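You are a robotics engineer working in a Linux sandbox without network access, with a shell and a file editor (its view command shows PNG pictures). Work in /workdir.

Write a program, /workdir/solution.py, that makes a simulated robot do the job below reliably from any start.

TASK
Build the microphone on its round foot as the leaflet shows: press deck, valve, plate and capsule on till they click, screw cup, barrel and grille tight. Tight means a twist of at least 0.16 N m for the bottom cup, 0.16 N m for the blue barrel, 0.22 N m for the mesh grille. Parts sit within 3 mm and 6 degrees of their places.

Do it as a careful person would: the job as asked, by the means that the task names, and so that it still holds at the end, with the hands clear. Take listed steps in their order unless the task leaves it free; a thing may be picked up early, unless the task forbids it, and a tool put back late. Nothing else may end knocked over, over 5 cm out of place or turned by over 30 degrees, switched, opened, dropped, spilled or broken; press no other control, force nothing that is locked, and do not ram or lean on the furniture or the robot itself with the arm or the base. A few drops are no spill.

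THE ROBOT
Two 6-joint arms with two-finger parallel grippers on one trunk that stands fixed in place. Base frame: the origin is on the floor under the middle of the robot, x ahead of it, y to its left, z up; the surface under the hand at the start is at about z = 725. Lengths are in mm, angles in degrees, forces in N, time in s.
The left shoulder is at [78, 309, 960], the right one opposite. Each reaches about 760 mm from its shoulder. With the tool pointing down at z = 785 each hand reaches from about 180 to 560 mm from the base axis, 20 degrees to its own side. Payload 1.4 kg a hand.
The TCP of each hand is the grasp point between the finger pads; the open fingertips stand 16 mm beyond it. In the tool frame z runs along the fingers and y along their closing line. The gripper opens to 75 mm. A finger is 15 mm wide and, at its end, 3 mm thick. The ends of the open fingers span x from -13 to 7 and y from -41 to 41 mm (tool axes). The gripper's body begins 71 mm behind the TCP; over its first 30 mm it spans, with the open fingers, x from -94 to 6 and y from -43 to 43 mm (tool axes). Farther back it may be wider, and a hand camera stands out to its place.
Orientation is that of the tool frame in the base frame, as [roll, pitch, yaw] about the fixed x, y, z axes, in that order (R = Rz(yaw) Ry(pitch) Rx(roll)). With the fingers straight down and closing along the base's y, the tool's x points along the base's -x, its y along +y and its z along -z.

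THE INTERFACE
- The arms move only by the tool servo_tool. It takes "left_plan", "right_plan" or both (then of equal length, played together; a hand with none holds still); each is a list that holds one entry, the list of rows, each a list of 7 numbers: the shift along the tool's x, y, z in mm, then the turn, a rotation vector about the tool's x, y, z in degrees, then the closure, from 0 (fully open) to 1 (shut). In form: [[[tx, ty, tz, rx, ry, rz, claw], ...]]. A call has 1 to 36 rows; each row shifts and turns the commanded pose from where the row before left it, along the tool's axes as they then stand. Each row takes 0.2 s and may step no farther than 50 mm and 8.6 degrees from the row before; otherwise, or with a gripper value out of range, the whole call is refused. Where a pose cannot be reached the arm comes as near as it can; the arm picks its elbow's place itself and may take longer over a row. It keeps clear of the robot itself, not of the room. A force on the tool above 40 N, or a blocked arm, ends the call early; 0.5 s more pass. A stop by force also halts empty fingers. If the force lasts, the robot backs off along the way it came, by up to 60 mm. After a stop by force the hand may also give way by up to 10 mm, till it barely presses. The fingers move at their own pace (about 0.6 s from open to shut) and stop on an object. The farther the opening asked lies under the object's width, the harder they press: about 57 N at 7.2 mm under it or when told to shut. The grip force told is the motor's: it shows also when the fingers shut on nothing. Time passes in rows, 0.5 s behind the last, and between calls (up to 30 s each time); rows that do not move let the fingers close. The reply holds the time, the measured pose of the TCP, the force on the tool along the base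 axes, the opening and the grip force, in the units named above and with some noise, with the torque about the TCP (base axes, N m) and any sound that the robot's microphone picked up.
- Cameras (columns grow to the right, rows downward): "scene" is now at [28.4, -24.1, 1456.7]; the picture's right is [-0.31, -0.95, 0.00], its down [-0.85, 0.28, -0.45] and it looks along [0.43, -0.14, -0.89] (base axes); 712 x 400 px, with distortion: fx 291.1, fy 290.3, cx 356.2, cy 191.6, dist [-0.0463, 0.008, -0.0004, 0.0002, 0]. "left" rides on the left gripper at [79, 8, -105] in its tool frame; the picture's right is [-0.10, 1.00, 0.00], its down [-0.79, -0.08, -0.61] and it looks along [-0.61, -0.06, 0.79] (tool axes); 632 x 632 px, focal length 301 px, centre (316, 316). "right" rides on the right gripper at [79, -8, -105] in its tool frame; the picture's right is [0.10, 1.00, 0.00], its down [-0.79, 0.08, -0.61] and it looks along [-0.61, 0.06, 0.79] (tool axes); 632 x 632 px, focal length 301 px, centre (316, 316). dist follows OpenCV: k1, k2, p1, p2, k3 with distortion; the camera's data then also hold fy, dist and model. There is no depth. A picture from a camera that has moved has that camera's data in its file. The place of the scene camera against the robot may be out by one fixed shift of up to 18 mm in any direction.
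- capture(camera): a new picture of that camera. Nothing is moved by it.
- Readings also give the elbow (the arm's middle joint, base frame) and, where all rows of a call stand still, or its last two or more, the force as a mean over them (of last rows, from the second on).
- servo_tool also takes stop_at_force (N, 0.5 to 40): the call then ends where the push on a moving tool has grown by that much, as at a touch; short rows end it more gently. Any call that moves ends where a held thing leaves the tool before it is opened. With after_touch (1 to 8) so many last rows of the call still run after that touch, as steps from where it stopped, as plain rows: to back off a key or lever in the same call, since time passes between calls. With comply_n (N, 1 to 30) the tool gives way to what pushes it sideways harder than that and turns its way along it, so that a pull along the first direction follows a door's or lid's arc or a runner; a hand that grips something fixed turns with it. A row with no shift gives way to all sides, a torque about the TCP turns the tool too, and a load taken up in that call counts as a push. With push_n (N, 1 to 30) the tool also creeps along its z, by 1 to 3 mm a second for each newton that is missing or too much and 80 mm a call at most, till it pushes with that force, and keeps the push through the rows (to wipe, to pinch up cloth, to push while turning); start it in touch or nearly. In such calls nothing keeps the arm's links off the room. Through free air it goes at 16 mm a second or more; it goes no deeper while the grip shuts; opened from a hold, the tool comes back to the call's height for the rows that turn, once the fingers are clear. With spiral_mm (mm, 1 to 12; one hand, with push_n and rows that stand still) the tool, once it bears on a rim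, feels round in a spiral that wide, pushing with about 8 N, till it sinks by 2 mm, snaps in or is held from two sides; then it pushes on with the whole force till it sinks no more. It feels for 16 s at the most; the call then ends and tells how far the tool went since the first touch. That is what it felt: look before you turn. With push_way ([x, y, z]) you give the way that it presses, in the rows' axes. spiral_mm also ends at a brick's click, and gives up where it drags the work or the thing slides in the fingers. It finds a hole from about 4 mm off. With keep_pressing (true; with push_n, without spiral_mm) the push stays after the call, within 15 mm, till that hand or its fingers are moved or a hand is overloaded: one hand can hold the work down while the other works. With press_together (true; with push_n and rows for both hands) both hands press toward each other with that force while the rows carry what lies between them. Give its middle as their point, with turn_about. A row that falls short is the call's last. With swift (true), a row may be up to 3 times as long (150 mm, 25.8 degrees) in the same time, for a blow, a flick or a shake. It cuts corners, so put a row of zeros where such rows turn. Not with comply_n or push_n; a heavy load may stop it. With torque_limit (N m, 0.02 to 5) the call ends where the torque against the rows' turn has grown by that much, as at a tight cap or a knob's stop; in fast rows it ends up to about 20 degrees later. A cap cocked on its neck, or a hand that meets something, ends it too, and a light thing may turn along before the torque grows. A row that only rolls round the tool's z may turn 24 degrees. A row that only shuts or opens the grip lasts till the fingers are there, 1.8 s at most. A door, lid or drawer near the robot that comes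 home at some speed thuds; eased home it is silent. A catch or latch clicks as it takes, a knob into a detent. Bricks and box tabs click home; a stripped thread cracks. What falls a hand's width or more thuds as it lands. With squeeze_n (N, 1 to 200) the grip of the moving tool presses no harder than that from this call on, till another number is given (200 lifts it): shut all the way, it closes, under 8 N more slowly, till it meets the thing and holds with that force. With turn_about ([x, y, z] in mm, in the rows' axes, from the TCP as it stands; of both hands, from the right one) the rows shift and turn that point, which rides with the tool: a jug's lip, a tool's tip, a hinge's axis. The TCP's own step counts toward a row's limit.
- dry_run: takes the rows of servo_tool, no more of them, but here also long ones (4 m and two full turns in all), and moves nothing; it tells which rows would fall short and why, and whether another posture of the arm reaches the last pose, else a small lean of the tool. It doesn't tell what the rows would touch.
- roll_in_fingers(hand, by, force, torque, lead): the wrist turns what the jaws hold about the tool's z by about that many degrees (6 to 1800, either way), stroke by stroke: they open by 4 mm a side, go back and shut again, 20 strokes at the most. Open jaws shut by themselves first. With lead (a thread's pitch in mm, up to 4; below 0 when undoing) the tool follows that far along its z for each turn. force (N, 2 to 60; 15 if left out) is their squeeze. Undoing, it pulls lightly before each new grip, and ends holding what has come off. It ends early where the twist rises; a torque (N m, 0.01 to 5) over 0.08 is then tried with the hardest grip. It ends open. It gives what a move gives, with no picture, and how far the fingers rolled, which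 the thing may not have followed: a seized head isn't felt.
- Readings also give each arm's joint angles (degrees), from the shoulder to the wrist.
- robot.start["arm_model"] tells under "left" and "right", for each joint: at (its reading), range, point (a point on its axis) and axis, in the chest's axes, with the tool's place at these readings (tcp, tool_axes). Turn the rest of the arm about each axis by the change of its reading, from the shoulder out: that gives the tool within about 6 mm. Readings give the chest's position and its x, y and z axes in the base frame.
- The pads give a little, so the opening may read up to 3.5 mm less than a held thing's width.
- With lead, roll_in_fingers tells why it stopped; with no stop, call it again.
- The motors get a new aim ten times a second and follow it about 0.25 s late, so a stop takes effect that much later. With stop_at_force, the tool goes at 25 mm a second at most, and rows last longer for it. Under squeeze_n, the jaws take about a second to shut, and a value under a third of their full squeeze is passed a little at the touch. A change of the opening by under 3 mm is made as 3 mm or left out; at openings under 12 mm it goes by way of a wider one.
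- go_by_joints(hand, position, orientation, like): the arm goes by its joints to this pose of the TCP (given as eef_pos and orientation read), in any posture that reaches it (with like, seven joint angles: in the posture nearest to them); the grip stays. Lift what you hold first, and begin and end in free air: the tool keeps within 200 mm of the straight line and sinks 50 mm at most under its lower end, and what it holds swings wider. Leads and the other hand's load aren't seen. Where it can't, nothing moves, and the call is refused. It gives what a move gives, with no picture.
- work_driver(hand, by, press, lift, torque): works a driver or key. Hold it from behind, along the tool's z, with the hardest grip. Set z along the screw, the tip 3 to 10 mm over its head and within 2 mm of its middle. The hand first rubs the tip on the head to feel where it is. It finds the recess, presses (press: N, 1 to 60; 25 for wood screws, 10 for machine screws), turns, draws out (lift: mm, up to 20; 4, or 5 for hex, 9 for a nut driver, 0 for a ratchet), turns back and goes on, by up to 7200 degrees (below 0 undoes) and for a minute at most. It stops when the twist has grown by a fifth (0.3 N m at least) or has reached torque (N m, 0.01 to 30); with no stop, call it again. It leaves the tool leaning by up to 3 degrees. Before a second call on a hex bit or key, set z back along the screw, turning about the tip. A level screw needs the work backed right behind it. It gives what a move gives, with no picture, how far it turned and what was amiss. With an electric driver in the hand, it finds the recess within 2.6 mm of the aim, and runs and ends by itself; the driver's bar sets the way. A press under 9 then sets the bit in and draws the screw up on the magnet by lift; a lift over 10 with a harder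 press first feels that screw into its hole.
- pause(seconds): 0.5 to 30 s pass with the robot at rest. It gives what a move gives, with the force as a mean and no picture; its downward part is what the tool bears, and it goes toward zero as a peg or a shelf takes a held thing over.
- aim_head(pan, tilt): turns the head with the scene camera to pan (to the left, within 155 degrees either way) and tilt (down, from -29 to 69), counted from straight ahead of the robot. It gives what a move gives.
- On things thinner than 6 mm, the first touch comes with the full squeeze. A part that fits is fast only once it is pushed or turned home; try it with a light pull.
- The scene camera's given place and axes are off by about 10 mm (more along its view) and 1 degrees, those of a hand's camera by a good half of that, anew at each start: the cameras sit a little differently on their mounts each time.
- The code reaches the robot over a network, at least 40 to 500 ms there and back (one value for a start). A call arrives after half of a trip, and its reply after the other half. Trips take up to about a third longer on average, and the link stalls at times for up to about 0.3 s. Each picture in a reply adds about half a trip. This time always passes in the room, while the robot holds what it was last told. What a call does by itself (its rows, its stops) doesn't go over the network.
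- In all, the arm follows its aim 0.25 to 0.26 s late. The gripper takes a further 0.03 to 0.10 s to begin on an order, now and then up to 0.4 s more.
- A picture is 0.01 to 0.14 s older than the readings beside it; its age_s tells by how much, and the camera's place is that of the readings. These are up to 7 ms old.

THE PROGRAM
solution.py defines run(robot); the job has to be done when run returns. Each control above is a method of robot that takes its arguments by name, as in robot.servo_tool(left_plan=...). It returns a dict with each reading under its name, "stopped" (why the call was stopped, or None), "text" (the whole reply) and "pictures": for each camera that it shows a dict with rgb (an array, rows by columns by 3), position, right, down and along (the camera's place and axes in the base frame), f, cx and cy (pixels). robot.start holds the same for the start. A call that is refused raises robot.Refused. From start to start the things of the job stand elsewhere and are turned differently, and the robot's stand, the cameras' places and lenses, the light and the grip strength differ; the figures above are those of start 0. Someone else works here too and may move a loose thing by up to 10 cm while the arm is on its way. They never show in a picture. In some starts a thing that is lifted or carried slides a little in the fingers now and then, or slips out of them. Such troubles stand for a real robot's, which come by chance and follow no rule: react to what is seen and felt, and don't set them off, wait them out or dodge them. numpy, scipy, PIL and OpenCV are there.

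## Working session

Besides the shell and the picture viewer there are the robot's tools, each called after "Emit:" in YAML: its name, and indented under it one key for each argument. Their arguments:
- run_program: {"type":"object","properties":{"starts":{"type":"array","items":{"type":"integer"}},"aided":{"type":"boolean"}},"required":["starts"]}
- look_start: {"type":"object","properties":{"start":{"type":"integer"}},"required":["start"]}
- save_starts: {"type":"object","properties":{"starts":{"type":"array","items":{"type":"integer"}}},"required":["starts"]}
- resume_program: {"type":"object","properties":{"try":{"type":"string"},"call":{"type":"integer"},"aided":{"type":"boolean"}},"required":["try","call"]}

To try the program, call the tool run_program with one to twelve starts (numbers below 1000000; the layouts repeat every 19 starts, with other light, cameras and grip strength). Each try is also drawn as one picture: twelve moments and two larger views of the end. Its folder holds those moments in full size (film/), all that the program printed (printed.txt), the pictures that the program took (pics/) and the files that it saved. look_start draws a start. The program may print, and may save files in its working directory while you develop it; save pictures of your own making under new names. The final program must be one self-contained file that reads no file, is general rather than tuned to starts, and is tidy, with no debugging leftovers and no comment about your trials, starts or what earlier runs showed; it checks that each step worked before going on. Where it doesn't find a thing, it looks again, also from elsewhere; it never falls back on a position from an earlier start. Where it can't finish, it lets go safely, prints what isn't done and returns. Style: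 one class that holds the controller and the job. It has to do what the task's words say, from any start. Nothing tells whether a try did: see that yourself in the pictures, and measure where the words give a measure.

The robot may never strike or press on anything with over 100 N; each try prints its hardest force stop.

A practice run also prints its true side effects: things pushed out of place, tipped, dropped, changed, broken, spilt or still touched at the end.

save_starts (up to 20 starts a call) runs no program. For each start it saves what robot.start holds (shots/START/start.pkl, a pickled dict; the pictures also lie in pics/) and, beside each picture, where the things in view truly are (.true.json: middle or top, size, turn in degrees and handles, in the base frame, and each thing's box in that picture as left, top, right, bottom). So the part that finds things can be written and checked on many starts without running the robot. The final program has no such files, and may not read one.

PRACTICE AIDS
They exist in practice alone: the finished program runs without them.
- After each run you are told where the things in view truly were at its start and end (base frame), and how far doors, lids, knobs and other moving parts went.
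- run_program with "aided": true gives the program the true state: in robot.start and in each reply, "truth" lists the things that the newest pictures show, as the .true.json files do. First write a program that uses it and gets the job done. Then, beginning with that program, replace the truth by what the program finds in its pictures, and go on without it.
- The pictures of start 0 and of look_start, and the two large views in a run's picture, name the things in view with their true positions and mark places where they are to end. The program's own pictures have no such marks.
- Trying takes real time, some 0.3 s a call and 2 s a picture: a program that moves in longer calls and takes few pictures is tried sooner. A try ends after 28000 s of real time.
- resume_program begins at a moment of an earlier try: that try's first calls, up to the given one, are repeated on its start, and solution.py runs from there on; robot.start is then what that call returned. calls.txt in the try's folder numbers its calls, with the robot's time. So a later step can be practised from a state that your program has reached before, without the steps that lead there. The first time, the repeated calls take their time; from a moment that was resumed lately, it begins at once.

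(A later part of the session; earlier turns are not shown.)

```bash
cd /workdir; ls; ls dev runs; cat dev/p_head.py; cat dev/exp1.py; cat /tmp/job.py; cat /tmp/fake.py
```

```text
dev
pics
runs
shots
solution.py
start0
dev:
ba.py
base0.py
base1.py
exp1.py
off.py
p_head.py
shapes.py
vis.py
viz.py

runs:
002_start0
003_start0
004_start0
005_start0
006_start0
"""Builds the valve microphone on its round foot, as the leaflet shows.

The hand cameras find the parts by fitting edge models of them. The same fits feed a Kalman filter
that learns how far the arms and cameras truly are from their readings. Lengths are in mm.
"""
import cv2
import numpy as np
from scipy.spatial.transform import Rotation

HANDS = ("left", "right")
UP = np.array([0.0, 0.0, 1.0])
DOWN = np.diag([-1.0, 1.0, -1.0])
RAD = np.pi / 180


# ---------------------------------------------------------------- geometry

def unit(v):
    return v / (np.linalg.norm(v, axis=-1, keepdims=True) + 1e-12)


def turn(axis, degrees):
    axis = np.eye(3)["xyz".index(axis)] if isinstance(axis, str) else unit(np.asarray(axis, float))
    return cv2.Rodrigues(axis * degrees * RAD)[0]


def rotvec(R):
    return Rotation.from_matrix(R).as_rotvec()


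def frame(R=np.eye(3), p=(0, 0, 0)):
    T = np.eye(4)
    T[:3, :3], T[:3, 3] = R, p
    return T


def inv(T):
    return frame(T[:3, :3].T, -T[:3, :3].T @ T[:3, 3])


def apply(T, points):
    return np.asarray(points) @ T[:3, :3].T + T[:3, 3]


def nudge(x):
    """The pose change given by a shift and a rotation vector."""
    return frame(cv2.Rodrigues(np.array(x[3:6], float))[0], x[:3])


def gap(T0, T1):
    """The shift and rotation vector, in base axes, that lead from T0 to T1."""
    return np.r_[T1[:3, 3] - T0[:3, 3], rotvec(T1[:3, :3] @ T0[:3, :3].T)]


def blend(T0, T1, share):
    d = gap(T0, T1) * share
    return frame(cv2.Rodrigues(d[3:])[0] @ T0[:3, :3], T0[:3, 3] + d[:3])


def shifted(T, by):
    return frame(p=by) @ T


def skew(v):
    return np.array([[0, -v[2], v[1]], [v[2], 0, -v[0]], [-v[1], v[0], 0]])


def cross(a, b):
    return a[..., [1, 2, 0]] * b[..., [2, 0, 1]] - a[..., [2, 0, 1]] * b[..., [1, 2, 0]]


def lean(a, b=UP):
    """The angle between two directions, in degrees."""
    return np.degrees(np.arccos(np.clip(unit(a) @ unit(b), -1, 1)))


def swing(a, b):
    """The smallest rotation that takes direction a to direction b."""
    return turn(cross(a, b) + 1e-12, lean(a, b))


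def heading(v):
    return np.degrees(np.arctan2(v[1], v[0]))


# ---------------------------------------------------------------- the arms

JOINTS = [0, 1, 3, 4, 5, 6]
DEAD_BAND = np.array([0.3, 0.6, 0.65, 0.6, 0.6, 0.5])


def arm_chain(start, hand):
    model, chest = start["arm_model"][hand], np.array(start["chest position"])
    axes = Rotation.from_matrix(np.array(model["tool_axes"]).T).as_matrix()
    return {"at": np.array(model["at"])[JOINTS], "range": np.array(model["range"])[JOINTS],
            "point": np.array(model["point"])[JOINTS] + chest,
            "axis": unit(np.array(model["axis"])[JOINTS]),
            "tool": frame(axes, model["tcp"] + chest)}


def forward(arm, q):
    """The tool's pose, its Jacobian per degree, and a point on each joint's axis."""
    R, t, axes, points = np.eye(3), np.zeros(3), np.empty((6, 3)), np.empty((6, 3))
    for i, angle in enumerate((q - arm["at"]) * RAD):
        step = cv2.Rodrigues(arm["axis"][i] * angle)[0]
        axes[i], points[i] = R @ arm["axis"][i], R @ arm["point"][i] + t
        R = R @ step
        t = points[i] - R @ arm["point"][i]
    T = frame(R, t) @ arm["tool"]
    return T, np.vstack([cross(axes, T[:3, 3] - points).T, axes.T]) * RAD, points


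def gravity_arms(T, J):
    """The lever of the hand's weight about each joint, in units of 100 mm."""
    return -(J[2] + cross(J[3:].T, T[:3, :3] @ [-35, 0, -90])[:, 2]) / RAD / 100

import pickle
np.set_printoptions(precision=1, suppress=True, linewidth=200)
STD={'stopped','text','time','chest position','chest axes','head pan, tilt','truth','pictures','taken'}
class Rec:
    def __init__(s,r): s.r=r; s.start=r.start; s.Refused=r.Refused; s.log=[('start',{},r.start,'')]; s.tag=''; s.truth={t['name']:t for t in r.start.get('truth',[])}
    def __getattr__(s,n):
        def f(**k):
            o=getattr(s.r,n)(**k); s.log.append((n,k,o,s.tag))
            for t in o.get('truth',[]): s.truth[t['name']]=t
            ex={a:b for a,b in o.items() if a not in STD and not a.startswith(('left_','right_')) and 'joints allow' not in a}
            if ex or o['stopped']: print('   !',len(s.log)-1,n,o.get('time'),o['stopped'],ex)
            return o
        return f
    def save(s): pickle.dump(s.log,open('log.pkl','wb'))
CAL0={'left':np.r_[.1,-.1,1.1,2.2,.9,.2, 0,0,0,.3,.4,0, 12.8,-1.6,1.2,np.radians([-.1,-.7,-.1])],
      'right':np.r_[-.2,-.1,.2,-2.2,-1.7,2., 0,0,0,.3,.5,0, -9.7,-3.1,-.9,np.radians([-.2,-.9,-.2])]}
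class M:
    def __init__(s,robot):
        s.robot=robot; s.reply=robot.start; s.arms={h:arm_chain(robot.start,h) for h in HANDS}
        s.cal=CAL0; s.closure={h:0. for h in HANDS}
        s.aim={h:s.joints(h) for h in HANDS}; s.bias={h:np.zeros(6) for h in HANDS}; s.way={h:np.zeros(6) for h in HANDS}
    def joints(s,h):
        q=np.array(s.reply[h+'_joint angles'])[JOINTS]; T,J,_=forward(s.arms[h],q)
        read=frame(Rotation.from_euler('xyz',s.reply[h+'_orientation'],degrees=True).as_matrix(),s.reply[h+'_eef_pos'])
        w=np.array([10]*3+[1900]*3); J=J*w[:,None]
        return q+np.linalg.solve(J.T@J+np.eye(6)/.03**2,J.T@(gap(T,read)*w))
    def true(s,h,q):
        c=s.cal[h]; T,J,_=forward(s.arms[h],q); T,J,P=forward(s.arms[h],q+c[:6]+c[6:12]*gravity_arms(T,J)*1.1)
        o=np.array([60,300 if h=='left' else -300,960.])
        return frame(p=o)@nudge(c[12:18])@frame(p=-o)@T,J
    def tool(s,h): return s.true(h,s.joints(h))[0]
    def solve(s,h,T,q=None,margin=2):
        q=s.joints(h) if q is None else q; w=np.array([1,1,1,300,300,300.]); rng=s.arms[h]['range']
        for i in range(40):
            U,J=s.true(h,q); e=gap(U,T)*w
            if e@e<1e-3: return q
            J=J*w[:,None]; d=np.linalg.solve(J.T@J+.01*np.eye(6),J.T@e)
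            q=np.clip(q+d*min(1,20/np.abs(d).max()),rng[:,0]+margin,rng[:,1]-margin)
    def play(s,h,aims,still=0,**k):
        rows=[]; T0=forward(s.arms[h],s.aim[h])[0]
        for q in aims:
            T1=forward(s.arms[h],q)[0]; d=gap(T0,T1); n=int(max(np.linalg.norm(d[:3])/49.5,np.linalg.norm(d[3:])/RAD/8.5))+1
            for i in range(n):
                R=blend(T0,T1,i/n)[:3,:3]; rows.append([*(d[:3]@R/n).tolist(),*(d[3:]@R/n/RAD).tolist(),s.closure[h]])
            T0=T1; s.aim[h]=q
        rows+=[[0]*6+[s.closure[h]]]*still
        for i in range(0,len(rows),36): s.reply=s.robot.servo_tool(**{h+'_plan':[rows[i:i+36]]},**k)
        return s.reply
    def follow(s,h,path,still=0,**k):
        q0=last=s.joints(h); aims=[]; moved=np.zeros(6)
        for q in path:
            m=np.abs(q-last)>.04; s.way[h]=np.where(m,np.sign(q-last),s.way[h]); last=np.where(m,q,last)
            aims.append(q+s.bias[h]+DEAD_BAND*s.way[h])
        return s.play(h,aims,still,**k)
    def shares(s,n):
        t=np.arange(1,n+3)/(n+2); return np.interp(t,[0,.5/(n+2),1-2./(n+2),1-1./(n+2),1],[0,.25/(n+.01),1-.7/(n+.5),1-.2/(n+.5),1]) if n>1 else np.array([.7,1])
    def line(s,h,T,step=40,still=0,even=False,**k):
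        q=s.joints(h); T0=s.true(h,q)[0]; d=gap(T0,T); n=int(max(np.linalg.norm(d[:3])/step,np.linalg.norm(d[3:])/RAD/7))+1; path=[]
        for t in (np.arange(1,n+1)/n if even else s.shares(n)):
            q=s.solve(h,blend(T0,T,t),q); assert q is not None,('unreachable',T[:3,3]); path.append(q)
        return s.follow(h,path,still,**k)
    def swing(s,h,T,still=0):
        q0=s.joints(h); q1=s.solve(h,T); assert q1 is not None,('unreachable',T[:3,3]); n=int(np.abs(q1-q0).max()/7)+1
        return s.follow(h,[q0+(q1-q0)*t for t in s.shares(n)],still)
    def settle(s,h,T,tol=.5,n=5,verbose=True):
        g=s.solve(h,T)
        for i in range(n):
            q=s.joints(h); e=gap(s.true(h,q)[0],T)
            if verbose: print('  settle',h,s.reply['time'],e[:3],e[3:]/RAD,'dq',np.array2string(g-q,precision=2),s.way[h])
            if np.linalg.norm(e[:3])<tol and np.linalg.norm(e[3:])<.4*RAD: return
            s.bias[h]=s.aim[h]-q-DEAD_BAND*s.way[h] if i else s.bias[h]+.6*(s.aim[h]-q-DEAD_BAND*s.way[h]-s.bias[h])
            s.follow(h,[g],1)
    def grip(s,h,width,**k):
        s.closure[h]=float(np.clip(1-width/75,0,1)); r=s.play(h,[],1,**k); print('  grip',width,r[h+'_gripper_width'],r[h+'_gripper_force'],r['time']); return r
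    def snap(s,cam,tag=''):
        s.robot.tag=tag; r=s.robot.capture(camera=cam); s.robot.tag=''; return r
    def pose(s,h,p,yaw=0,tilt=0):
        az=heading(np.array(p[:2])-[60,300 if h=='left' else -300]); return frame(turn('z',az+yaw)@turn('y',-tilt)@DOWN,p)
    def show(s,h,tag=''):
        r=s.reply; T=s.tool(h); print(tag,h,'t',r['time'],T[:3,3],'z',T[:3,2]/RAD,'F',r[h+'_force'],r[h+'_torque'],'w',r[h+'_gripper_width'],'aim-q',s.aim[h]-s.joints(h))
    def tr(s,n):
        t=[v for k,v in s.robot.truth.items() if n in k][0]; print('  truth',n,t['centre'],t['yaw'],t['tilt'],t['foot_top_z']); return np.array(t['centre'],float)
def run(robot):
    robot=Rec(robot)
    try: job(M(robot))
    finally: robot.save()
def job(m):
    L,R='left','right'
    m.swing(L,m.pose(L,[330,130,930],-55,25),1)
    for k,(yaw,tilt,w) in enumerate([(0,0,75),(90,0,75),(-90,0,75),(45,0,30),(-45,30,30),(0,45,30)]):
        m.closure[R]=1-w/75
        m.swing(R,m.pose(R,[345,30,900],yaw,tilt),2); m.snap(L,'gripper')
        if k in (0,3): m.snap(R,'own')
    m.grip(R,0); m.snap(R,'own'); m.snap(L,'gripper')
    m.swing(R,m.pose(R,[280,-350,950]))
    for w in (47,20,0): m.grip(L,w); m.snap(L,'own')
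    m.grip(L,50)
    c=m.tr('foot'); G=m.pose(L,[c[0],c[1],737+37],0,42)
    m.swing(L,G@frame(p=(0,0,-90)),1); m.snap(L,'foot')
    m.line(L,G@frame(p=(0,0,-30)),1e9 and 20,1); m.settle(L,G@frame(p=(0,0,-30))); m.snap(L,'foot')
    m.line(L,G,10,1); m.settle(L,G); m.snap(L,'foot'); m.show(L)
    m.grip(L,0); m.play(L,[],3); m.show(L,'gripped'); m.snap(L,'foot held')
    m.line(L,shifted(G,[-10,5,70]),10,3); m.show(L,'lifted'); m.snap(L,'foot held'); m.tr('foot')
    P=m.pose(L,[265,62,725+37],-20,30); P=frame(turn('z',heading(P[:3,2])-heading(G[:3,2]))@G[:3,:3],P[:3,3])
    m.line(L,shifted(P,[0,0,85]),25,3); m.show(L,'over'); m.snap(L,'foot held'); m.tr('foot')
    m.line(L,shifted(P,[0,0,10]),10,2); m.show(L,'near')
    for i in range(4):
        m.follow(L,[m.solve(L,shifted(P,[0,0,5-5*i]))],3); m.show(L,'down')
    m.grip(L,50); m.show(L,'open'); m.line(L,P@frame(p=(0,0,-60)),20,1); m.snap(L,'foot'); m.tr('foot')
import pickle,sys,runpy,numpy as np
from scipy.spatial.transform import Rotation as Rot
sys.path.insert(0,'/workdir/dev')
from base1 import Kin,J6
import json
class Fake:
    """kinematic stand-in, only to catch typos and unreachable poses before a real try"""
    class Refused(Exception): pass
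    def __init__(s,n=0):
        s.start=pickle.load(open(f'/workdir/shots/{n}/start.pkl','rb')); s.start['truth']=[t for c in ('scene','left','right') for t in json.load(open(f'/workdir/shots/{n}/pics/000_{c}.true.json'))['things']]
        s.st={k:v for k,v in s.start.items() if k not in('arm_model','truth')}; s.K={h:Kin(s.start['arm_model'][h],np.array(s.start['chest position'])) for h in ('left','right')}
        s.q={h:s.K[h].at.copy() for h in s.K}
    def servo_tool(s,**k):
        for h in s.K:
            if h+'_plan' in k:
                rows=k[h+'_plan'][0]; assert 1<=len(rows)<=36
                for r in rows:
                    assert np.linalg.norm(r[:3])<=50 and (np.linalg.norm(r[3:6])<=8.6 or (abs(r[5])<=24 and not any(r[:5]))),r
                    p,R,_=s.K[h].fk(s.q[h]); q=s.K[h].ik(p+R@r[:3],R@Rot.from_rotvec(np.radians(r[3:6])).as_matrix(),s.q[h],0)
                    if q is None: print('FAKE: short'); break
                    s.q[h]=q
                p,R,_=s.K[h].fk(s.q[h]); s.st[h+'_eef_pos']=list(p); s.st[h+'_orientation']=list(Rot.from_matrix(R).as_euler('xyz',degrees=True)); s.st[h+'_joint angles']=list(np.insert(s.q[h],2,0))
        s.st['time']=round(s.st['time']+.2*len(rows)+.6,1); return dict(s.st)
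    def __getattr__(s,n): return lambda **k: dict(s.st)
import os; os.chdir('/tmp')
runpy.run_path('/workdir/solution.py')['run'](Fake(int(sys.argv[1]) if len(sys.argv)>1 else 0))
```

```bash
cd /workdir; cat dev/vis.py; cat dev/shapes.py
```

```text
import numpy as np, cv2
from scipy.spatial.transform import Rotation as Rot
def turn(axis, deg):
    v = np.eye(3)['xyz'.index(axis)] if isinstance(axis, str) else np.asarray(axis, float)
    return cv2.Rodrigues(v / np.linalg.norm(v) * np.radians(deg))[0]
def frame(R=np.eye(3), p=(0, 0, 0)):
    T = np.eye(4); T[:3, :3] = R; T[:3, 3] = p; return T
def inv(T): return frame(T[:3, :3].T, -T[:3, :3].T @ T[:3, 3])
def apply(T, P): return P @ T[:3, :3].T + T[:3, 3]
def rotvec(R): return Rot.from_matrix(R).as_rotvec()
def nudge(x): return frame(cv2.Rodrigues(np.asarray(x[3:6], float))[0], x[:3])
def unit(v): return v / (np.linalg.norm(v, axis=-1, keepdims=True) + 1e-12)
CELL = 0.25
def lathe(profile, T=np.eye(4), base=None):
    """profile: (r, z, crease weight) counter-clockwise (out along the bottom, up the side)."""
    pr = np.array([tuple(v) + (1,) * (3 - len(v)) for v in profile], float)
    b = pr if base is None else np.array([v[:2] for v in base], float)
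    seg = np.roll(pr[:, :2], -1, 0) - pr[:, :2]
    nrm = unit(np.c_[seg[:, 1], -seg[:, 0]])
    bl = np.linalg.norm(np.roll(b[:, :2], -1, 0) - b[:, :2], axis=1)
    rings, sides = [], []
    for k, (r, z, w) in enumerate(pr):
        if b[k, 0] > 0:
            n = int(np.clip(b[k, 0] * 4, 12, 140)); a = (np.arange(n) + 0.37 * k) * 2 * np.pi / n
            rings.append(np.c_[a, np.tile([r, z, w, *nrm[k - 1], *nrm[k], k], (n, 1))])
        if abs(nrm[k, 0]) > 0.05 and b[k, 0] + b[(k + 1) % len(b), 0] > 0 or (base is not None and False):
            n = max(1, int(bl[k] / 1.6)); t = (np.arange(n) + 0.5) / n
            sides.append(np.c_[pr[k, :2] + t[:, None] * seg[k], np.tile([*nrm[k], k], (n, 1)), t])
    lo = pr[:, 1].min() - 2
    mask = np.zeros((int((pr[:, 1].max() + 2 - lo) / CELL), int((pr[:, 0].max() + 2) / CELL)), np.uint8)
    cv2.fillPoly(mask, [np.round((pr[:, :2] - [0, lo]) / CELL * 16 - 8).astype(np.int32)], 1, shift=4)
    mask[:, 0] = mask[:, 1]
    mask = cv2.erode(mask, np.ones((3, 3), np.uint8))
    return dict(T=T, rings=np.vstack(rings), sides=np.vstack(sides), mask=mask, lo=lo, profile=pr,
                mid=apply(T, np.array([0, 0, (pr[:, 1].min() + pr[:, 1].max()) / 2])),
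                rad=np.hypot(pr[:, 0].max(), np.ptp(pr[:, 1]) / 2))
def block(lo, hi, w=1, step=1.6):
    lo, hi = np.array(lo, float), np.array(hi, float); P, D = [], []
    for a in range(3):
        n = max(1, int((hi - lo)[a] / step))
        for i in (0, 1):
            for j in (0, 1):
                p = np.empty((n, 3)); p[:, a] = lo[a] + (np.arange(n) + 0.5) / n * (hi - lo)[a]
                p[:, (a + 1) % 3] = (lo, hi)[i][(a + 1) % 3]; p[:, (a + 2) % 3] = (lo, hi)[j][(a + 2) % 3]
                P.append(p); D.append(np.tile(np.eye(3)[a], (n, 1)))
    return dict(box=(lo, hi), P=np.vstack(P), D=np.vstack(D), w=w, mid=(lo + hi) / 2, rad=np.linalg.norm(hi - lo) / 2)
def body_edges(b, eye):
    """points, tangents, weights, tags (vertex, share of next vertex, dr direction)"""
    if 'box' in b:
        n = len(b['P']); return b['P'], b['D'], np.full(n, float(b['w'])), np.zeros((n, 5))
    e = apply(inv(b['T']), eye)
    a, r, z, w, n0r, n0z, n1r, n1z, k = b['rings'].T
    c, s = np.cos(a), np.sin(a); out = e[0] * c + e[1] * s - r; up = e[2] - z
    f0, f1 = n0r * out + n0z * up > 0, n1r * out + n1z * up > 0
    w = np.where(f0 != f1, 1., w * f0)
    P = [np.c_[r * c, r * s, z]]; D = [np.c_[-s, c, 0 * s]]; W = [w]; G = [np.c_[k, 0 * k, c, s, 0 * s]]
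    r, z, nr, nz, k, t = b['sides'].T
    cs = (nr * r + nz * (z - e[2])) / (nr * max(np.hypot(e[0], e[1]), 1e-6))
    for sg in (-1, 1):
        a = np.arctan2(e[1], e[0]) + sg * np.arccos(np.clip(cs, -1, 1)); c, s = np.cos(a), np.sin(a)
        P.append(np.c_[r * c, r * s, z]); D.append(np.c_[-nz * c, -nz * s, nr]); W.append(1. * ((np.abs(cs) < 1) & (nr > 0))); G.append(np.c_[k, t, c, s, 0 * s])
    return apply(b['T'], np.vstack(P)), np.vstack(D) @ b['T'][:3, :3].T, np.concatenate(W), np.vstack(G)
STEPS = np.cumsum(np.linspace(0.6, 3.2, 70))
def hidden(shape, P, eye):
    d = unit(eye - P); out = np.zeros(len(P), bool)
    for b in shape:
        if b.get('clear'): continue
        t = ((b['mid'] - P) * d).sum(1); miss = ((P + t[:, None] * d - b['mid']) ** 2).sum(1)
        i = np.flatnonzero((miss < b['rad'] ** 2) & (t > -b['rad']) & ~out)
        if not len(i): continue
        if 'box' in b:
            dd = np.where(np.abs(d[i]) < 1e-9, 1e-9, d[i])
            t0, t1 = (b['box'][0] + 0.15 - P[i]) / dd, (b['box'][1] - 0.15 - P[i]) / dd
            out[i] = np.maximum(np.minimum(t0, t1).max(1), 0) < np.maximum(t0, t1).min(1)
            continue
        half = np.sqrt(b['rad'] ** 2 - miss[i]); t0 = np.maximum(t[i] - half, 0)
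        st = t0[:, None] + (t[i] + half - t0)[:, None] * (np.linspace(0.06, 1, 48) ** 1.6)
        p = apply(inv(b['T']), P[i]); v = d[i] @ b['T'][:3, :3]
        rr = np.hypot(p[:, :1] + st * v[:, :1], p[:, 1:2] + st * v[:, 1:2]); zz = p[:, 2:] + st * v[:, 2:] - b['lo']
        h, w = b['mask'].shape
        out[i] = b['mask'][np.clip(zz / CELL, 0, h - 1).astype(int), np.minimum(rr / CELL, w - 1).astype(int)].any(1)
    return out
def outline(shape, eye):
    L = [body_edges(b, eye) for b in shape]
    P, D, W, G = (np.concatenate(x) for x in zip(*L))
    G = np.c_[np.concatenate([np.full(len(l[0]), i) for i, l in enumerate(L)]), G]
    k = W > 0; P, D, W, G = P[k], D[k], W[k], G[k]
    k = ~hidden(shape, P, eye)
    return P[k], D[k], W[k], G[k]
def prepare(pic):
    img = cv2.GaussianBlur(pic['rgb'].astype(np.float32), (0, 0), 0.7)
    return dict(rgb=pic['rgb'], f=pic['f'], c=np.array([pic['cx'], pic['cy']]) - 0.5,
                gx=cv2.Scharr(img, -1, 1, 0) / 32, gy=cv2.Scharr(img, -1, 0, 1) / 32)
def project(v, P): return v['c'] + v['f'] * P[..., :2] / np.maximum(P[..., 2:], 1)
def normals(P, D):
    t = unit(D[:, :2] * P[:, 2:] - P[:, :2] * D[:, 2:]); return np.c_[-t[:, 1], t[:, 0]]
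def sample(img, uv, how=cv2.INTER_LINEAR):
    return cv2.remap(img, np.ascontiguousarray(uv, np.float32), None, how, borderMode=cv2.BORDER_CONSTANT)
def edge_marks(v, uv, n, reach, keep=4):
    d = np.arange(-reach, reach + 0.1, 0.5); at = uv[:, None] + d[:, None] * n[:, None]
    gx, gy = sample(v['gx'], at, cv2.INTER_CUBIC), sample(v['gy'], at, cv2.INTER_CUBIC)
    nx, ny = n[:, None, :1], n[:, None, 1:]
    g = np.linalg.norm(gx * nx + gy * ny, axis=2); side = np.linalg.norm(gy * nx - gx * ny, axis=2)
    a, b, c = g[:, :-2], g[:, 1:-1], g[:, 2:]
    s = b ** 2 / (b ** 2 + 16 + 4 * side[:, 1:-1] ** 2) * ((b >= a) & (b > c))
    s = s * np.sqrt(b / (cv2.dilate(g.astype(np.float32), np.ones((1, 13), np.uint8))[:, 1:-1] + 1e-6))
    off = d[1:-1] + 0.25 * (a - c) / np.minimum(a - 2 * b + c, -1e-6)
    i = np.argsort(-s, 1)[:, :keep]
    s = np.take_along_axis(s, i, 1)
    return np.where(s > 0, np.take_along_axis(off, i, 1), 0), s
def assign(off, s, sigma):
    """soft choice among the marks: mean offset, weight"""
    w = s * np.exp(-0.5 * (off / sigma) ** 2); t = w.sum(1)
    return (w * off).sum(1) / (t + 1e-9), t / (t + 0.12), w.max(1)
def pixel_rows(v, P, n):
    """d(n.uv)/dP in the camera frame"""
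    return v['f'] / P[:, 2:] * np.c_[n, -(n * P[:, :2]).sum(1) / P[:, 2]]
from vis import *
PROF = dict(
 foot=[[(0,0),(60,0),(62,2,0),(62,7,.5),(52,14,.3),(8,20,.2),(8,36.5,.2),(12,36.5),(12,40),(4.5,40,.3),(4.5,47.5,.3),(3.5,49),(0,49)]],
 cup=[[(0,0),(16,0),(23.5,5),(23.5,18),(20,18,.5),(20,27,.3),(19.3,28),(15.5,28),(14.7,27,.3),(14.7,18),(0,18)]],
 transformer=[[(0,0),(13.2,0),(13.9,.8,0),(13.9,11.9),(13.9,18.1),(13.9,21,.3),(13,22,.5),(0,22)]],
 deck=[[(0,0),(19.4,0),(19.4,15.3),(0,15.3)],[(5.2,15.3),(9,15.3),(9,22.3),(5.7,22.3)]],
 valve=[[(0,5.1),(8.9,5.1),(8.9,34.2,0),(6.2,37.5,0),(1.6,39.4,0),(1.2,42,0),(0,42)],[(0,10),(7.4,10),(7.4,10.9),(4.5,10.9,.3),(4.5,27.3,.3),(7.4,27.3),(7.4,28.2),(0,28.2)]],
 barrel=[[(21.5,0),(23.5,0),(23.5,3.1),(23.5,5.2),(23.5,84),(23.5,86),(23.5,90.7),(20.5,90.7),(20,108),(16.6,108),(16.6,100),(21.5,88)]],
 plate=[[(0,0),(15.2,0),(15.2,5.6),(19.5,5.6),(19.5,14.4),(2.8,14.4),(2.8,21.5,.5),(2,23,.5),(0,23)]],
 capsule=[[(3.4,0),(8.9,0),(8.9,11),(3.4,11)],[(0,-5),(15,-5),(15,5),(0,5)]],
 ring=[[(22,0),(24.4,0),(24.9,.6,0),(24.9,8.4,.3),(24.4,9,.5),(22,9,.5),(21.4,8.4,.3),(21.4,.6,0)]],
 grille=[[(21.6,0),(23.5,0),(23.5,12.4),(23.2,52.8),(23.5,55.6),(20.9,59.9,0),(13.9,64.2,0),(6,65.7,0),(0,66),(0,12.7),(21.6,12.7)]],
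 windscreen=[[(23,0),(30,0),(30,47,0),(27,54),(0,54),(0,45),(23,45)]],
)
OFFS=dict(deck=[np.eye(4),frame(p=(0,-8,0))],capsule=[np.eye(4),frame(turn('x',90),(0,0,25))])
def build(PROF=PROF,OFFS=OFFS):
    S={n:[lathe(p,OFFS.get(n,[np.eye(4)]*9)[i]) for i,p in enumerate(ps)] for n,ps in PROF.items()}
    S['valve'][0]['clear']=True
    S['deck']+=[block((sg*12.7-2.5,5,15.3),(sg*12.7+2.5,11,29.5),.5) for sg in (-1,1)]
    S['card']=[block((-12,2.2,0),(12,3.8,60)),block((-5,-3,18),(5,2.2,26),.5)]
    S['board']=[block((-340,-150,0),(340,150,12),step=6)]
    return S
FULL={'foot':'round microphone foot','cup':'bottom cup','transformer':'copper transformer','deck':'valve deck','valve':'slim glass valve','barrel':'blue barrel','plate':'capsule plate','capsule':'gold capsule','ring':'red trim ring','grille':'mesh grille','windscreen':'yellow windscreen','card':'green circuit card','board':'microphone parts board'}
HEIGHT=dict(foot=49,cup=28,transformer=22,deck=30,valve=42,barrel=108,plate=23,capsule=40,ring=9,grille=66,windscreen=54,card=60,board=24)
def cam_pose(pc):
    u,_,vt=np.linalg.svd(np.array([pc['right'],pc['down'],pc['along']]).T); return frame(u@vt,pc['position'])
def draw(im,v,shape,T,col=(255,0,255),z=1,o=(0,0)):
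    P,D,W,G=outline(shape,inv(T)[:3,3]); P=apply(T,P); k=P[:,2]>20
    for u in (project(v,P[k])-o+.5)*z-.5:
        if 0<=u[0]<im.shape[1]-1 and 0<=u[1]<im.shape[0]-1: im[int(u[1]+.5):int(u[1]+.5)+1+(z>3),int(u[0]+.5):int(u[0]+.5)+1+(z>3)]=col
def zoom(v,items,c,r,out=400,gamma=0.8):
    z=out/(2*r); o=np.array(c)-r
    M=np.array([[z,0,(.5-o[0])*z-.5],[0,z,(.5-o[1])*z-.5]])
    im=cv2.warpAffine((255*(v['rgb']/255.)**gamma).astype(np.uint8),M,(out,out),flags=cv2.INTER_CUBIC)
    for sh,T in items: draw(im,v,sh,T,z=z,o=o)
    return np.ascontiguousarray(im[::-1,::-1])
```

View /workdir/start0/pics/000_scene.png

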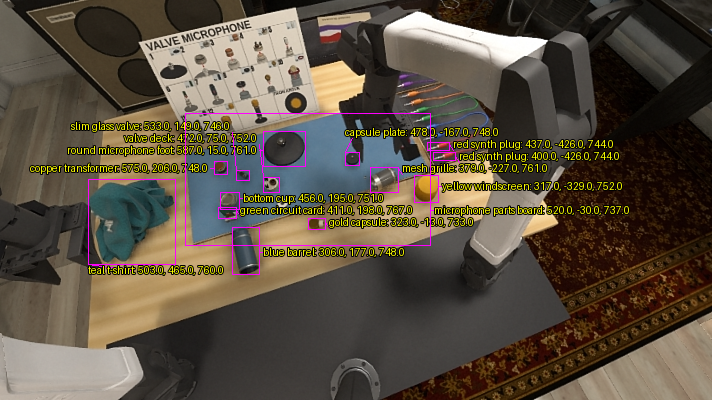

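```bash
cd /workdir; cat /tmp/sum.py; python3 /tmp/sum.py | head -40; cat dev/viz.py; cat dev/off.py
```

```text
import json,glob
names=["round microphone foot","bottom cup","valve deck","slim glass valve","capsule plate","gold capsule","blue barrel","mesh grille","copper transformer","green circuit card","red trim ring","yellow windscreen","microphone parts board"]
T={}
for s in range(19):
    d={}
    for c in ['scene','left','right']:
        for t in json.load(open(f'shots/{s}/pics/000_{c}.true.json'))['things']:
            d.setdefault(t['name'],t)
    T[s]=d
for n in names:
    print(n)
    for s in range(19):
        t=T[s].get(n)
        print('  ',s,None if t is None else (t['centre'],t['size'],t['yaw'],t['tilt'],t['foot_top_z']))
for s in range(19):
    print(s,[k for k in T[s] if k not in names])
round microphone foot
   0 ([587.0, 15.0, 761.0], [124.0, 124.0, 49.0], 109.0, 0, [737.0, 786.0])
   1 ([576.0, -99.0, 761.0], [124.0, 124.0, 49.0], 111.0, 0, [737.0, 786.0])
   2 ([635.0, 57.0, 761.0], [124.0, 124.0, 49.0], -99.0, 0, [737.0, 786.0])
   3 ([552.0, -1.0, 761.0], [124.0, 124.0, 49.0], 14.0, 0, [737.0, 786.0])
   4 ([575.0, 8.0, 761.0], [124.0, 124.0, 49.0], 148.0, 0, [737.0, 786.0])
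   5 ([587.0, -7.0, 761.0], [124.0, 124.0, 49.0], 148.0, 0, [737.0, 786.0])
   6 ([635.0, 31.0, 761.0], [124.0, 124.0, 49.0], 162.0, 0, [737.0, 786.0])
   7 ([537.0, -26.0, 761.0], [124.0, 124.0, 49.0], -150.0, 0, [737.0, 786.0])
   8 ([490.0, -30.0, 761.0], [124.0, 124.0, 49.0], -90.0, 0, [737.0, 786.0])
   9 ([574.0, -22.0, 761.0], [124.0, 124.0, 49.0], -84.0, 0, [737.0, 786.0])
   10 ([566.0, -77.0, 761.0], [124.0, 124.0, 49.0], -19.0, 0, [737.0, 786.0])
   11 ([569.0, -86.0, 761.0], [124.0, 124.0, 49.0], -152.0, 0, [737.0, 786.0])
   12 ([611.0, 7.0, 761.0], [124.0, 124.0, 49.0], 70.0, 0, [737.0, 786.0])
   13 ([579.0, 31.0, 761.0], [124.0, 124.0, 49.0], 153.0, 0, [737.0, 786.0])
   14 ([526.0, -74.0, 761.0], [124.0, 124.0, 49.0], 18.0, 0, [737.0, 786.0])
   15 ([530.0, -46.0, 761.0], [124.0, 124.0, 49.0], -106.0, 0, [737.0, 786.0])
   16 ([558.0, -59.0, 761.0], [124.0, 124.0, 49.0], 142.0, 0, [737.0, 786.0])
   17 ([572.0, -3.0, 761.0], [124.0, 124.0, 49.0], -144.0, 0, [737.0, 786.0])
   18 ([581.0, -109.0, 761.0], [124.0, 124.0, 49.0], 156.0, 0, [737.0, 786.0])
bottom cup
   0 ([456.0, 195.0, 751.0], [47.0, 47.0, 28.0], -91.0, 0, [737.0, 765.0])
   1 ([460.0, 125.0, 751.0], [47.0, 47.0, 28.0], -90.0, 0, [737.0, 765.0])
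   2 ([614.0, 227.0, 751.0], [47.0, 47.0, 28.0], 176.0, 0, [737.0, 765.0])
   3 ([410.0, 175.0, 751.0], [47.0, 47.0, 28.0], -90.0, 0, [737.0, 765.0])
   4 ([494.0, 202.0, 751.0], [47.0, 47.0, 28.0], 92.0, 0, [737.0, 765.0])
   5 ([567.0, 126.0, 751.0], [47.0, 47.0, 28.0], -97.0, 0, [737.0, 765.0])
   6 ([529.0, 157.0, 751.0], [47.0, 47.0, 28.0], 90.0, 0, [737.0, 765.0])
   7 ([554.0, 205.0, 751.0], [47.0, 47.0, 28.0], -161.0, 0, [737.0, 765.0])
   8 ([410.0, 125.0, 751.0], [47.0, 47.0, 28.0], -90.0, 0, [737.0, 765.0])
   9 ([413.0, 96.0, 751.0], [47.0, 47.0, 28.0], 2.0, 0, [737.0, 765.0])
   10 ([621.0, 150.0, 751.0], [47.0, 47.0, 28.0], -85.0, 0, [737.0, 765.0])
   11 ([410.0, 125.0, 751.0], [47.0, 47.0, 28.0], -90.0, 0, [737.0, 765.0])
   12 ([460.0, 125.0, 751.0], [47.0, 47.0, 28.0], -90.0, 0, [737.0, 765.0])
   13 ([408.0, 132.0, 751.0], [47.0, 47.0, 28.0], -90.0, 0, [737.0, 765.0])
   14 ([453.0, 201.0, 751.0], [47.0, 47.0, 28.0], 6.0, 0, [737.0, 765.0])
   15 ([461.0, 158.0, 751.0], [47.0, 47.0, 28.0], -95.0, 0, [737.0, 765.0])
   16 ([475.0, 148.0, 751.0], [47.0, 47.0, 28.0], 2.0, 0, [737.0, 765.0])
   17 ([410.0, 125.0, 751.0], [47.0, 47.0, 28.0], -90.0, 0, [737.0, 765.0])
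   18 ([460.0, 75.0, 751.0], [47.0, 47.0, 28.0], -90.0, 0, [737.0, 765.0])
import pickle,numpy as np,cv2
from PIL import Image
def proj(pc,P):
    d=np.atleast_2d(P)-pc['position']; z=d@pc['along']
    return np.stack([pc['cx']+pc['f']*(d@pc['right'])/z,pc['cy']+pc['f']*(d@pc['down'])/z],-1)
def crop(im,c,r,out=300,flip=True):
    s=out/(2*r); M=np.array([[s,0,out/2-s*c[0]],[0,s,out/2-s*c[1]]])
    o=cv2.warpAffine(im,M,(out,out),flags=cv2.INTER_CUBIC)
    return np.ascontiguousarray(o[::-1,::-1]) if flip else o
def sheet(ims,n,path):
    ims=list(ims)
    while len(ims)%n: ims.append(np.zeros_like(ims[0]))
    Image.fromarray(np.vstack([np.hstack(ims[i:i+n]) for i in range(0,len(ims),n)])).save(path)
from viz import *
from shapes import *
np.set_printoptions(precision=2, suppress=True, linewidth=200)
def gripmask(ims):
    a=np.array(ims).astype(np.float32); m=np.percentile(a.mean(3),85,axis=0)
    k=(cv2.GaussianBlur(m,(0,0),1.5)<90).astype(np.uint8); k[:270]=0
    k=cv2.morphologyEx(k,cv2.MORPH_CLOSE,np.ones((15,15),np.uint8)); k[500:]=1
    return cv2.dilate(k,np.ones((7,7),np.uint8))
def gather(v,C,S,poses,skip=()):
    """visible edge points in camera frame"""
    out=[]; Ci=inv(C)
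    for n,T in poses.items():
        if n in skip: continue
        X=Ci@T
        if n!='board' and (X[2,3]<30 or np.abs(project(v,X[:3,3])-316).max()>420): continue
        P,D,W,G=outline(S[n],inv(X)[:3,3]); Pw=apply(T,P); Pc=apply(X,P); uv=project(v,Pc)
        k=(Pc[:,2]>30)&(np.abs(uv-315.5).max(1)<308)
        k[k]&=v['mask'][uv[k,1].astype(int),uv[k,0].astype(int)]==0
        for m,U in poses.items():
            if m!=n and m!='board' and k.any(): k[k]&=~hidden(S[m],apply(inv(U),Pw[k]),apply(inv(U),C[:3,3]))
        if k.sum()>3:
            W=W*np.minimum(1,(200/Pc[:,2]) if n!='board' else 1)
            out.append(dict(n=n,P=P[k],Pc=Pc[k],Dc=D[k]@X[:3,:3].T,W=W[k],G=G[k],X=X))
    return out
def orient_maps(v,sig=1.5):
    M=[]
    for a in np.arange(8)*np.pi/8:
        c,s=np.cos(a),np.sin(a); g=np.linalg.norm(v['gx']*c+v['gy']*s,axis=2); t=np.linalg.norm(v['gy']*c-v['gx']*s,axis=2)
        m=(g**2/(g**2+25+6*t**2)).astype(np.float32); M.append(cv2.GaussianBlur(m,(0,0),sig)-cv2.GaussianBlur(m,(0,0),sig*4))
    return np.array(M)
def fit_cam(v,C,S,poses,sigmas=(5,4,3,2,1.5,1,1),prior=(10,5)):
    C0=C
    for sg in sigmas:
        g=gather(v,C,S,poses)
        if not g: return C,0,None
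        P=np.vstack([x['Pc'] for x in g]); D=np.vstack([x['Dc'] for x in g]); W=np.concatenate([x['W'] for x in g])
        n=normals(P,D); off,s=edge_marks(v,project(v,P),n,int(2.5*sg+2)); a=pixel_rows(v,P,n)
        J=-np.c_[a,np.cross(P,a)]; x=np.zeros(6); E=inv(C0)@C; x0=np.r_[E[:3,3],rotvec(E[:3,:3])]
        Pr=np.diag([1/prior[0]**2]*3+[1/np.radians(prior[1])**2]*3)
        for it in range(5):
            r,w,sc=assign(off-(J@x)[:,None],s,sg); w=w*W/(sg**2*2)
            H=(J.T*w)@J+Pr; x=x+np.linalg.solve(H,J.T@(w*r)-Pr@(x+x0))
        C=C@nudge(x)
    return C,(sc*W).sum()/W.sum(),np.linalg.inv(H)
def search_cam(v,C,S,poses):
    M=orient_maps(v); g=gather(v,C,S,poses)
    P=np.vstack([x['Pc'] for x in g])[::3]; D=np.vstack([x['Dc'] for x in g])[::3]; W=np.concatenate([x['W'] for x in g])[::3]
    n=normals(P,D); b=np.round(np.arctan2(n[:,1],n[:,0])/np.pi*8).astype(int)%8
    R=np.stack(np.meshgrid(np.arange(-6,6.1,.4),np.arange(-6,6.1,.4),np.arange(-4,4.1,1.)),-1).reshape(-1,3)
    Rm=Rot.from_rotvec(np.radians(R)).as_matrix().astype(np.float32)
    uv=np.clip(project(v,P.astype(np.float32)@Rm)+.5,0,631).astype(int)
    sc=M[b,uv[...,1],uv[...,0]]@W; res=[]
    for k in range(5):
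        i=sc.argmax(); sc[np.linalg.norm(R-R[i],axis=1)<1.6]=-1e9
        res.append(fit_cam(v,C@frame(Rm[i].astype(float)),S,poses))
    return max(res,key=lambda r:r[1])
def fit_obj(v,C,shape,T,sigmas=(4,3,2,1.5,1,1),prior=(5,10)):
    Ci,sc,cov=fit_cam(v,inv(T)@C,{'o':shape},{'o':np.eye(4)},sigmas,(1e3,1e3)) if False else (None,None,None)
    T0=T
    for sg in sigmas:
        g=gather(v,C,{'o':shape},{'o':T})
        if not g: return T,0
        g=g[0]; P=g['Pc']; W=g['W']; n=normals(P,g['Dc']); off,s=edge_marks(v,project(v,P),n,int(2.5*sg+2)); a=pixel_rows(v,P,n)@g['X'][:3,:3]
        J=np.c_[a,np.cross(g['P'],a)]; x=np.zeros(6); E=inv(T0)@T; x0=np.r_[E[:3,3],rotvec(E[:3,:3])]
        Pr=np.diag([1/prior[0]**2]*3+[1/np.radians(prior[1])**2]*3)
        for it in range(5):
            r,w,sc=assign(off-(J@x)[:,None],s,sg); w=w*W/(sg**2*2)
            x=x+np.linalg.solve((J.T*w)@J+Pr,J.T@(w*r)-Pr@(x+x0))
        T=T@nudge(x)
    return T,(sc*W).sum()/W.sum()
def tool_pose(r,h): return frame(Rot.from_euler('xyz',r[h+'_orientation'],degrees=True).as_matrix(),r[h+'_eef_pos'])
from base1 import Kin,J6
from scipy.optimize import least_squares
def grav(K,q):
    """gravity torque basis per joint (Nm), rough masses"""
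    R=np.eye(3); t=np.zeros(3); A=[];P=[]
    Rs=Rot.from_rotvec(K.ax*np.radians(q-K.at)[:,None]).as_matrix()
    for i in range(6):
        A.append(R@K.ax[i]); P.append(R@K.pt[i]+t); t=t+R@(K.pt[i]-Rs[i]@K.pt[i]); R=R@Rs[i]
    p=R@K.p0+t; Rt=R@K.R0
    ms=[(1,1.2,(P[1]+P[2])/2),(2,.9,(P[2]+P[3])/2),(3,.45,(P[3]+P[4])/2),(4,.35,P[5]),(5,.8,p+Rt@[-35,0,-90])]
    return np.array([sum(m*9.81e-3*np.cross(c-P[j],[0,0,-1])@A[j] for k,m,c in ms if k>=j) for j in range(6)])Exception ignored on flushing sys.stdout:
BrokenPipeError: [Errno 32] Broken pipe
```

```bash
cd /workdir; sed -i 's/m.swing(L,m.pose(L,\[330,130,930\],-55,25),1)/m.swing(L,m.pose(L,[310,95,925],-50,28),1)/; s/m.pose(R,\[345,30,900\],yaw,tilt)/m.pose(R,[320,-25,885],yaw,tilt)/' /tmp/job.py
cat dev/p_head.py dev/exp1.py /tmp/job.py > solution.py; python3 /tmp/fake.py 2>&1 | tail -40
```

```text
Traceback (most recent call last):
  File "/tmp/fake.py", line 26, in <module>
    runpy.run_path('/workdir/solution.py')['run'](Fake(int(sys.argv[1]) if len(sys.argv)>1 else 0))
    ~~~~~~~~~~~~~~~~~~~~~~~~~~~~~~~~~~~~~~~~~~~~~^^^^^^^^^^^^^^^^^^^^^^^^^^^^^^^^^^^^^^^^^^^^^^^^^^
  File "/workdir/solution.py", line 201, in run
    try: job(M(robot))
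         ~~~^^^^^^^^^^
  File "/workdir/solution.py", line 208, in job
    m.swing(R,m.pose(R,[320,-25,885],yaw,tilt),2); m.snap(L,'gripper')
    ~~~~~~~^^^^^^^^^^^^^^^^^^^^^^^^^^^^^^^^^^^^^^
  File "/workdir/solution.py", line 179, in swing
    q0=s.joints(h); q1=s.solve(h,T); assert q1 is not None,('unreachable',T[:3,3]); n=int(np.abs(q1-q0).max()/7)+1
                                            ^^^^^^^^^^^^^^
AssertionError: ('unreachable', array([320., -25., 885.]))
```

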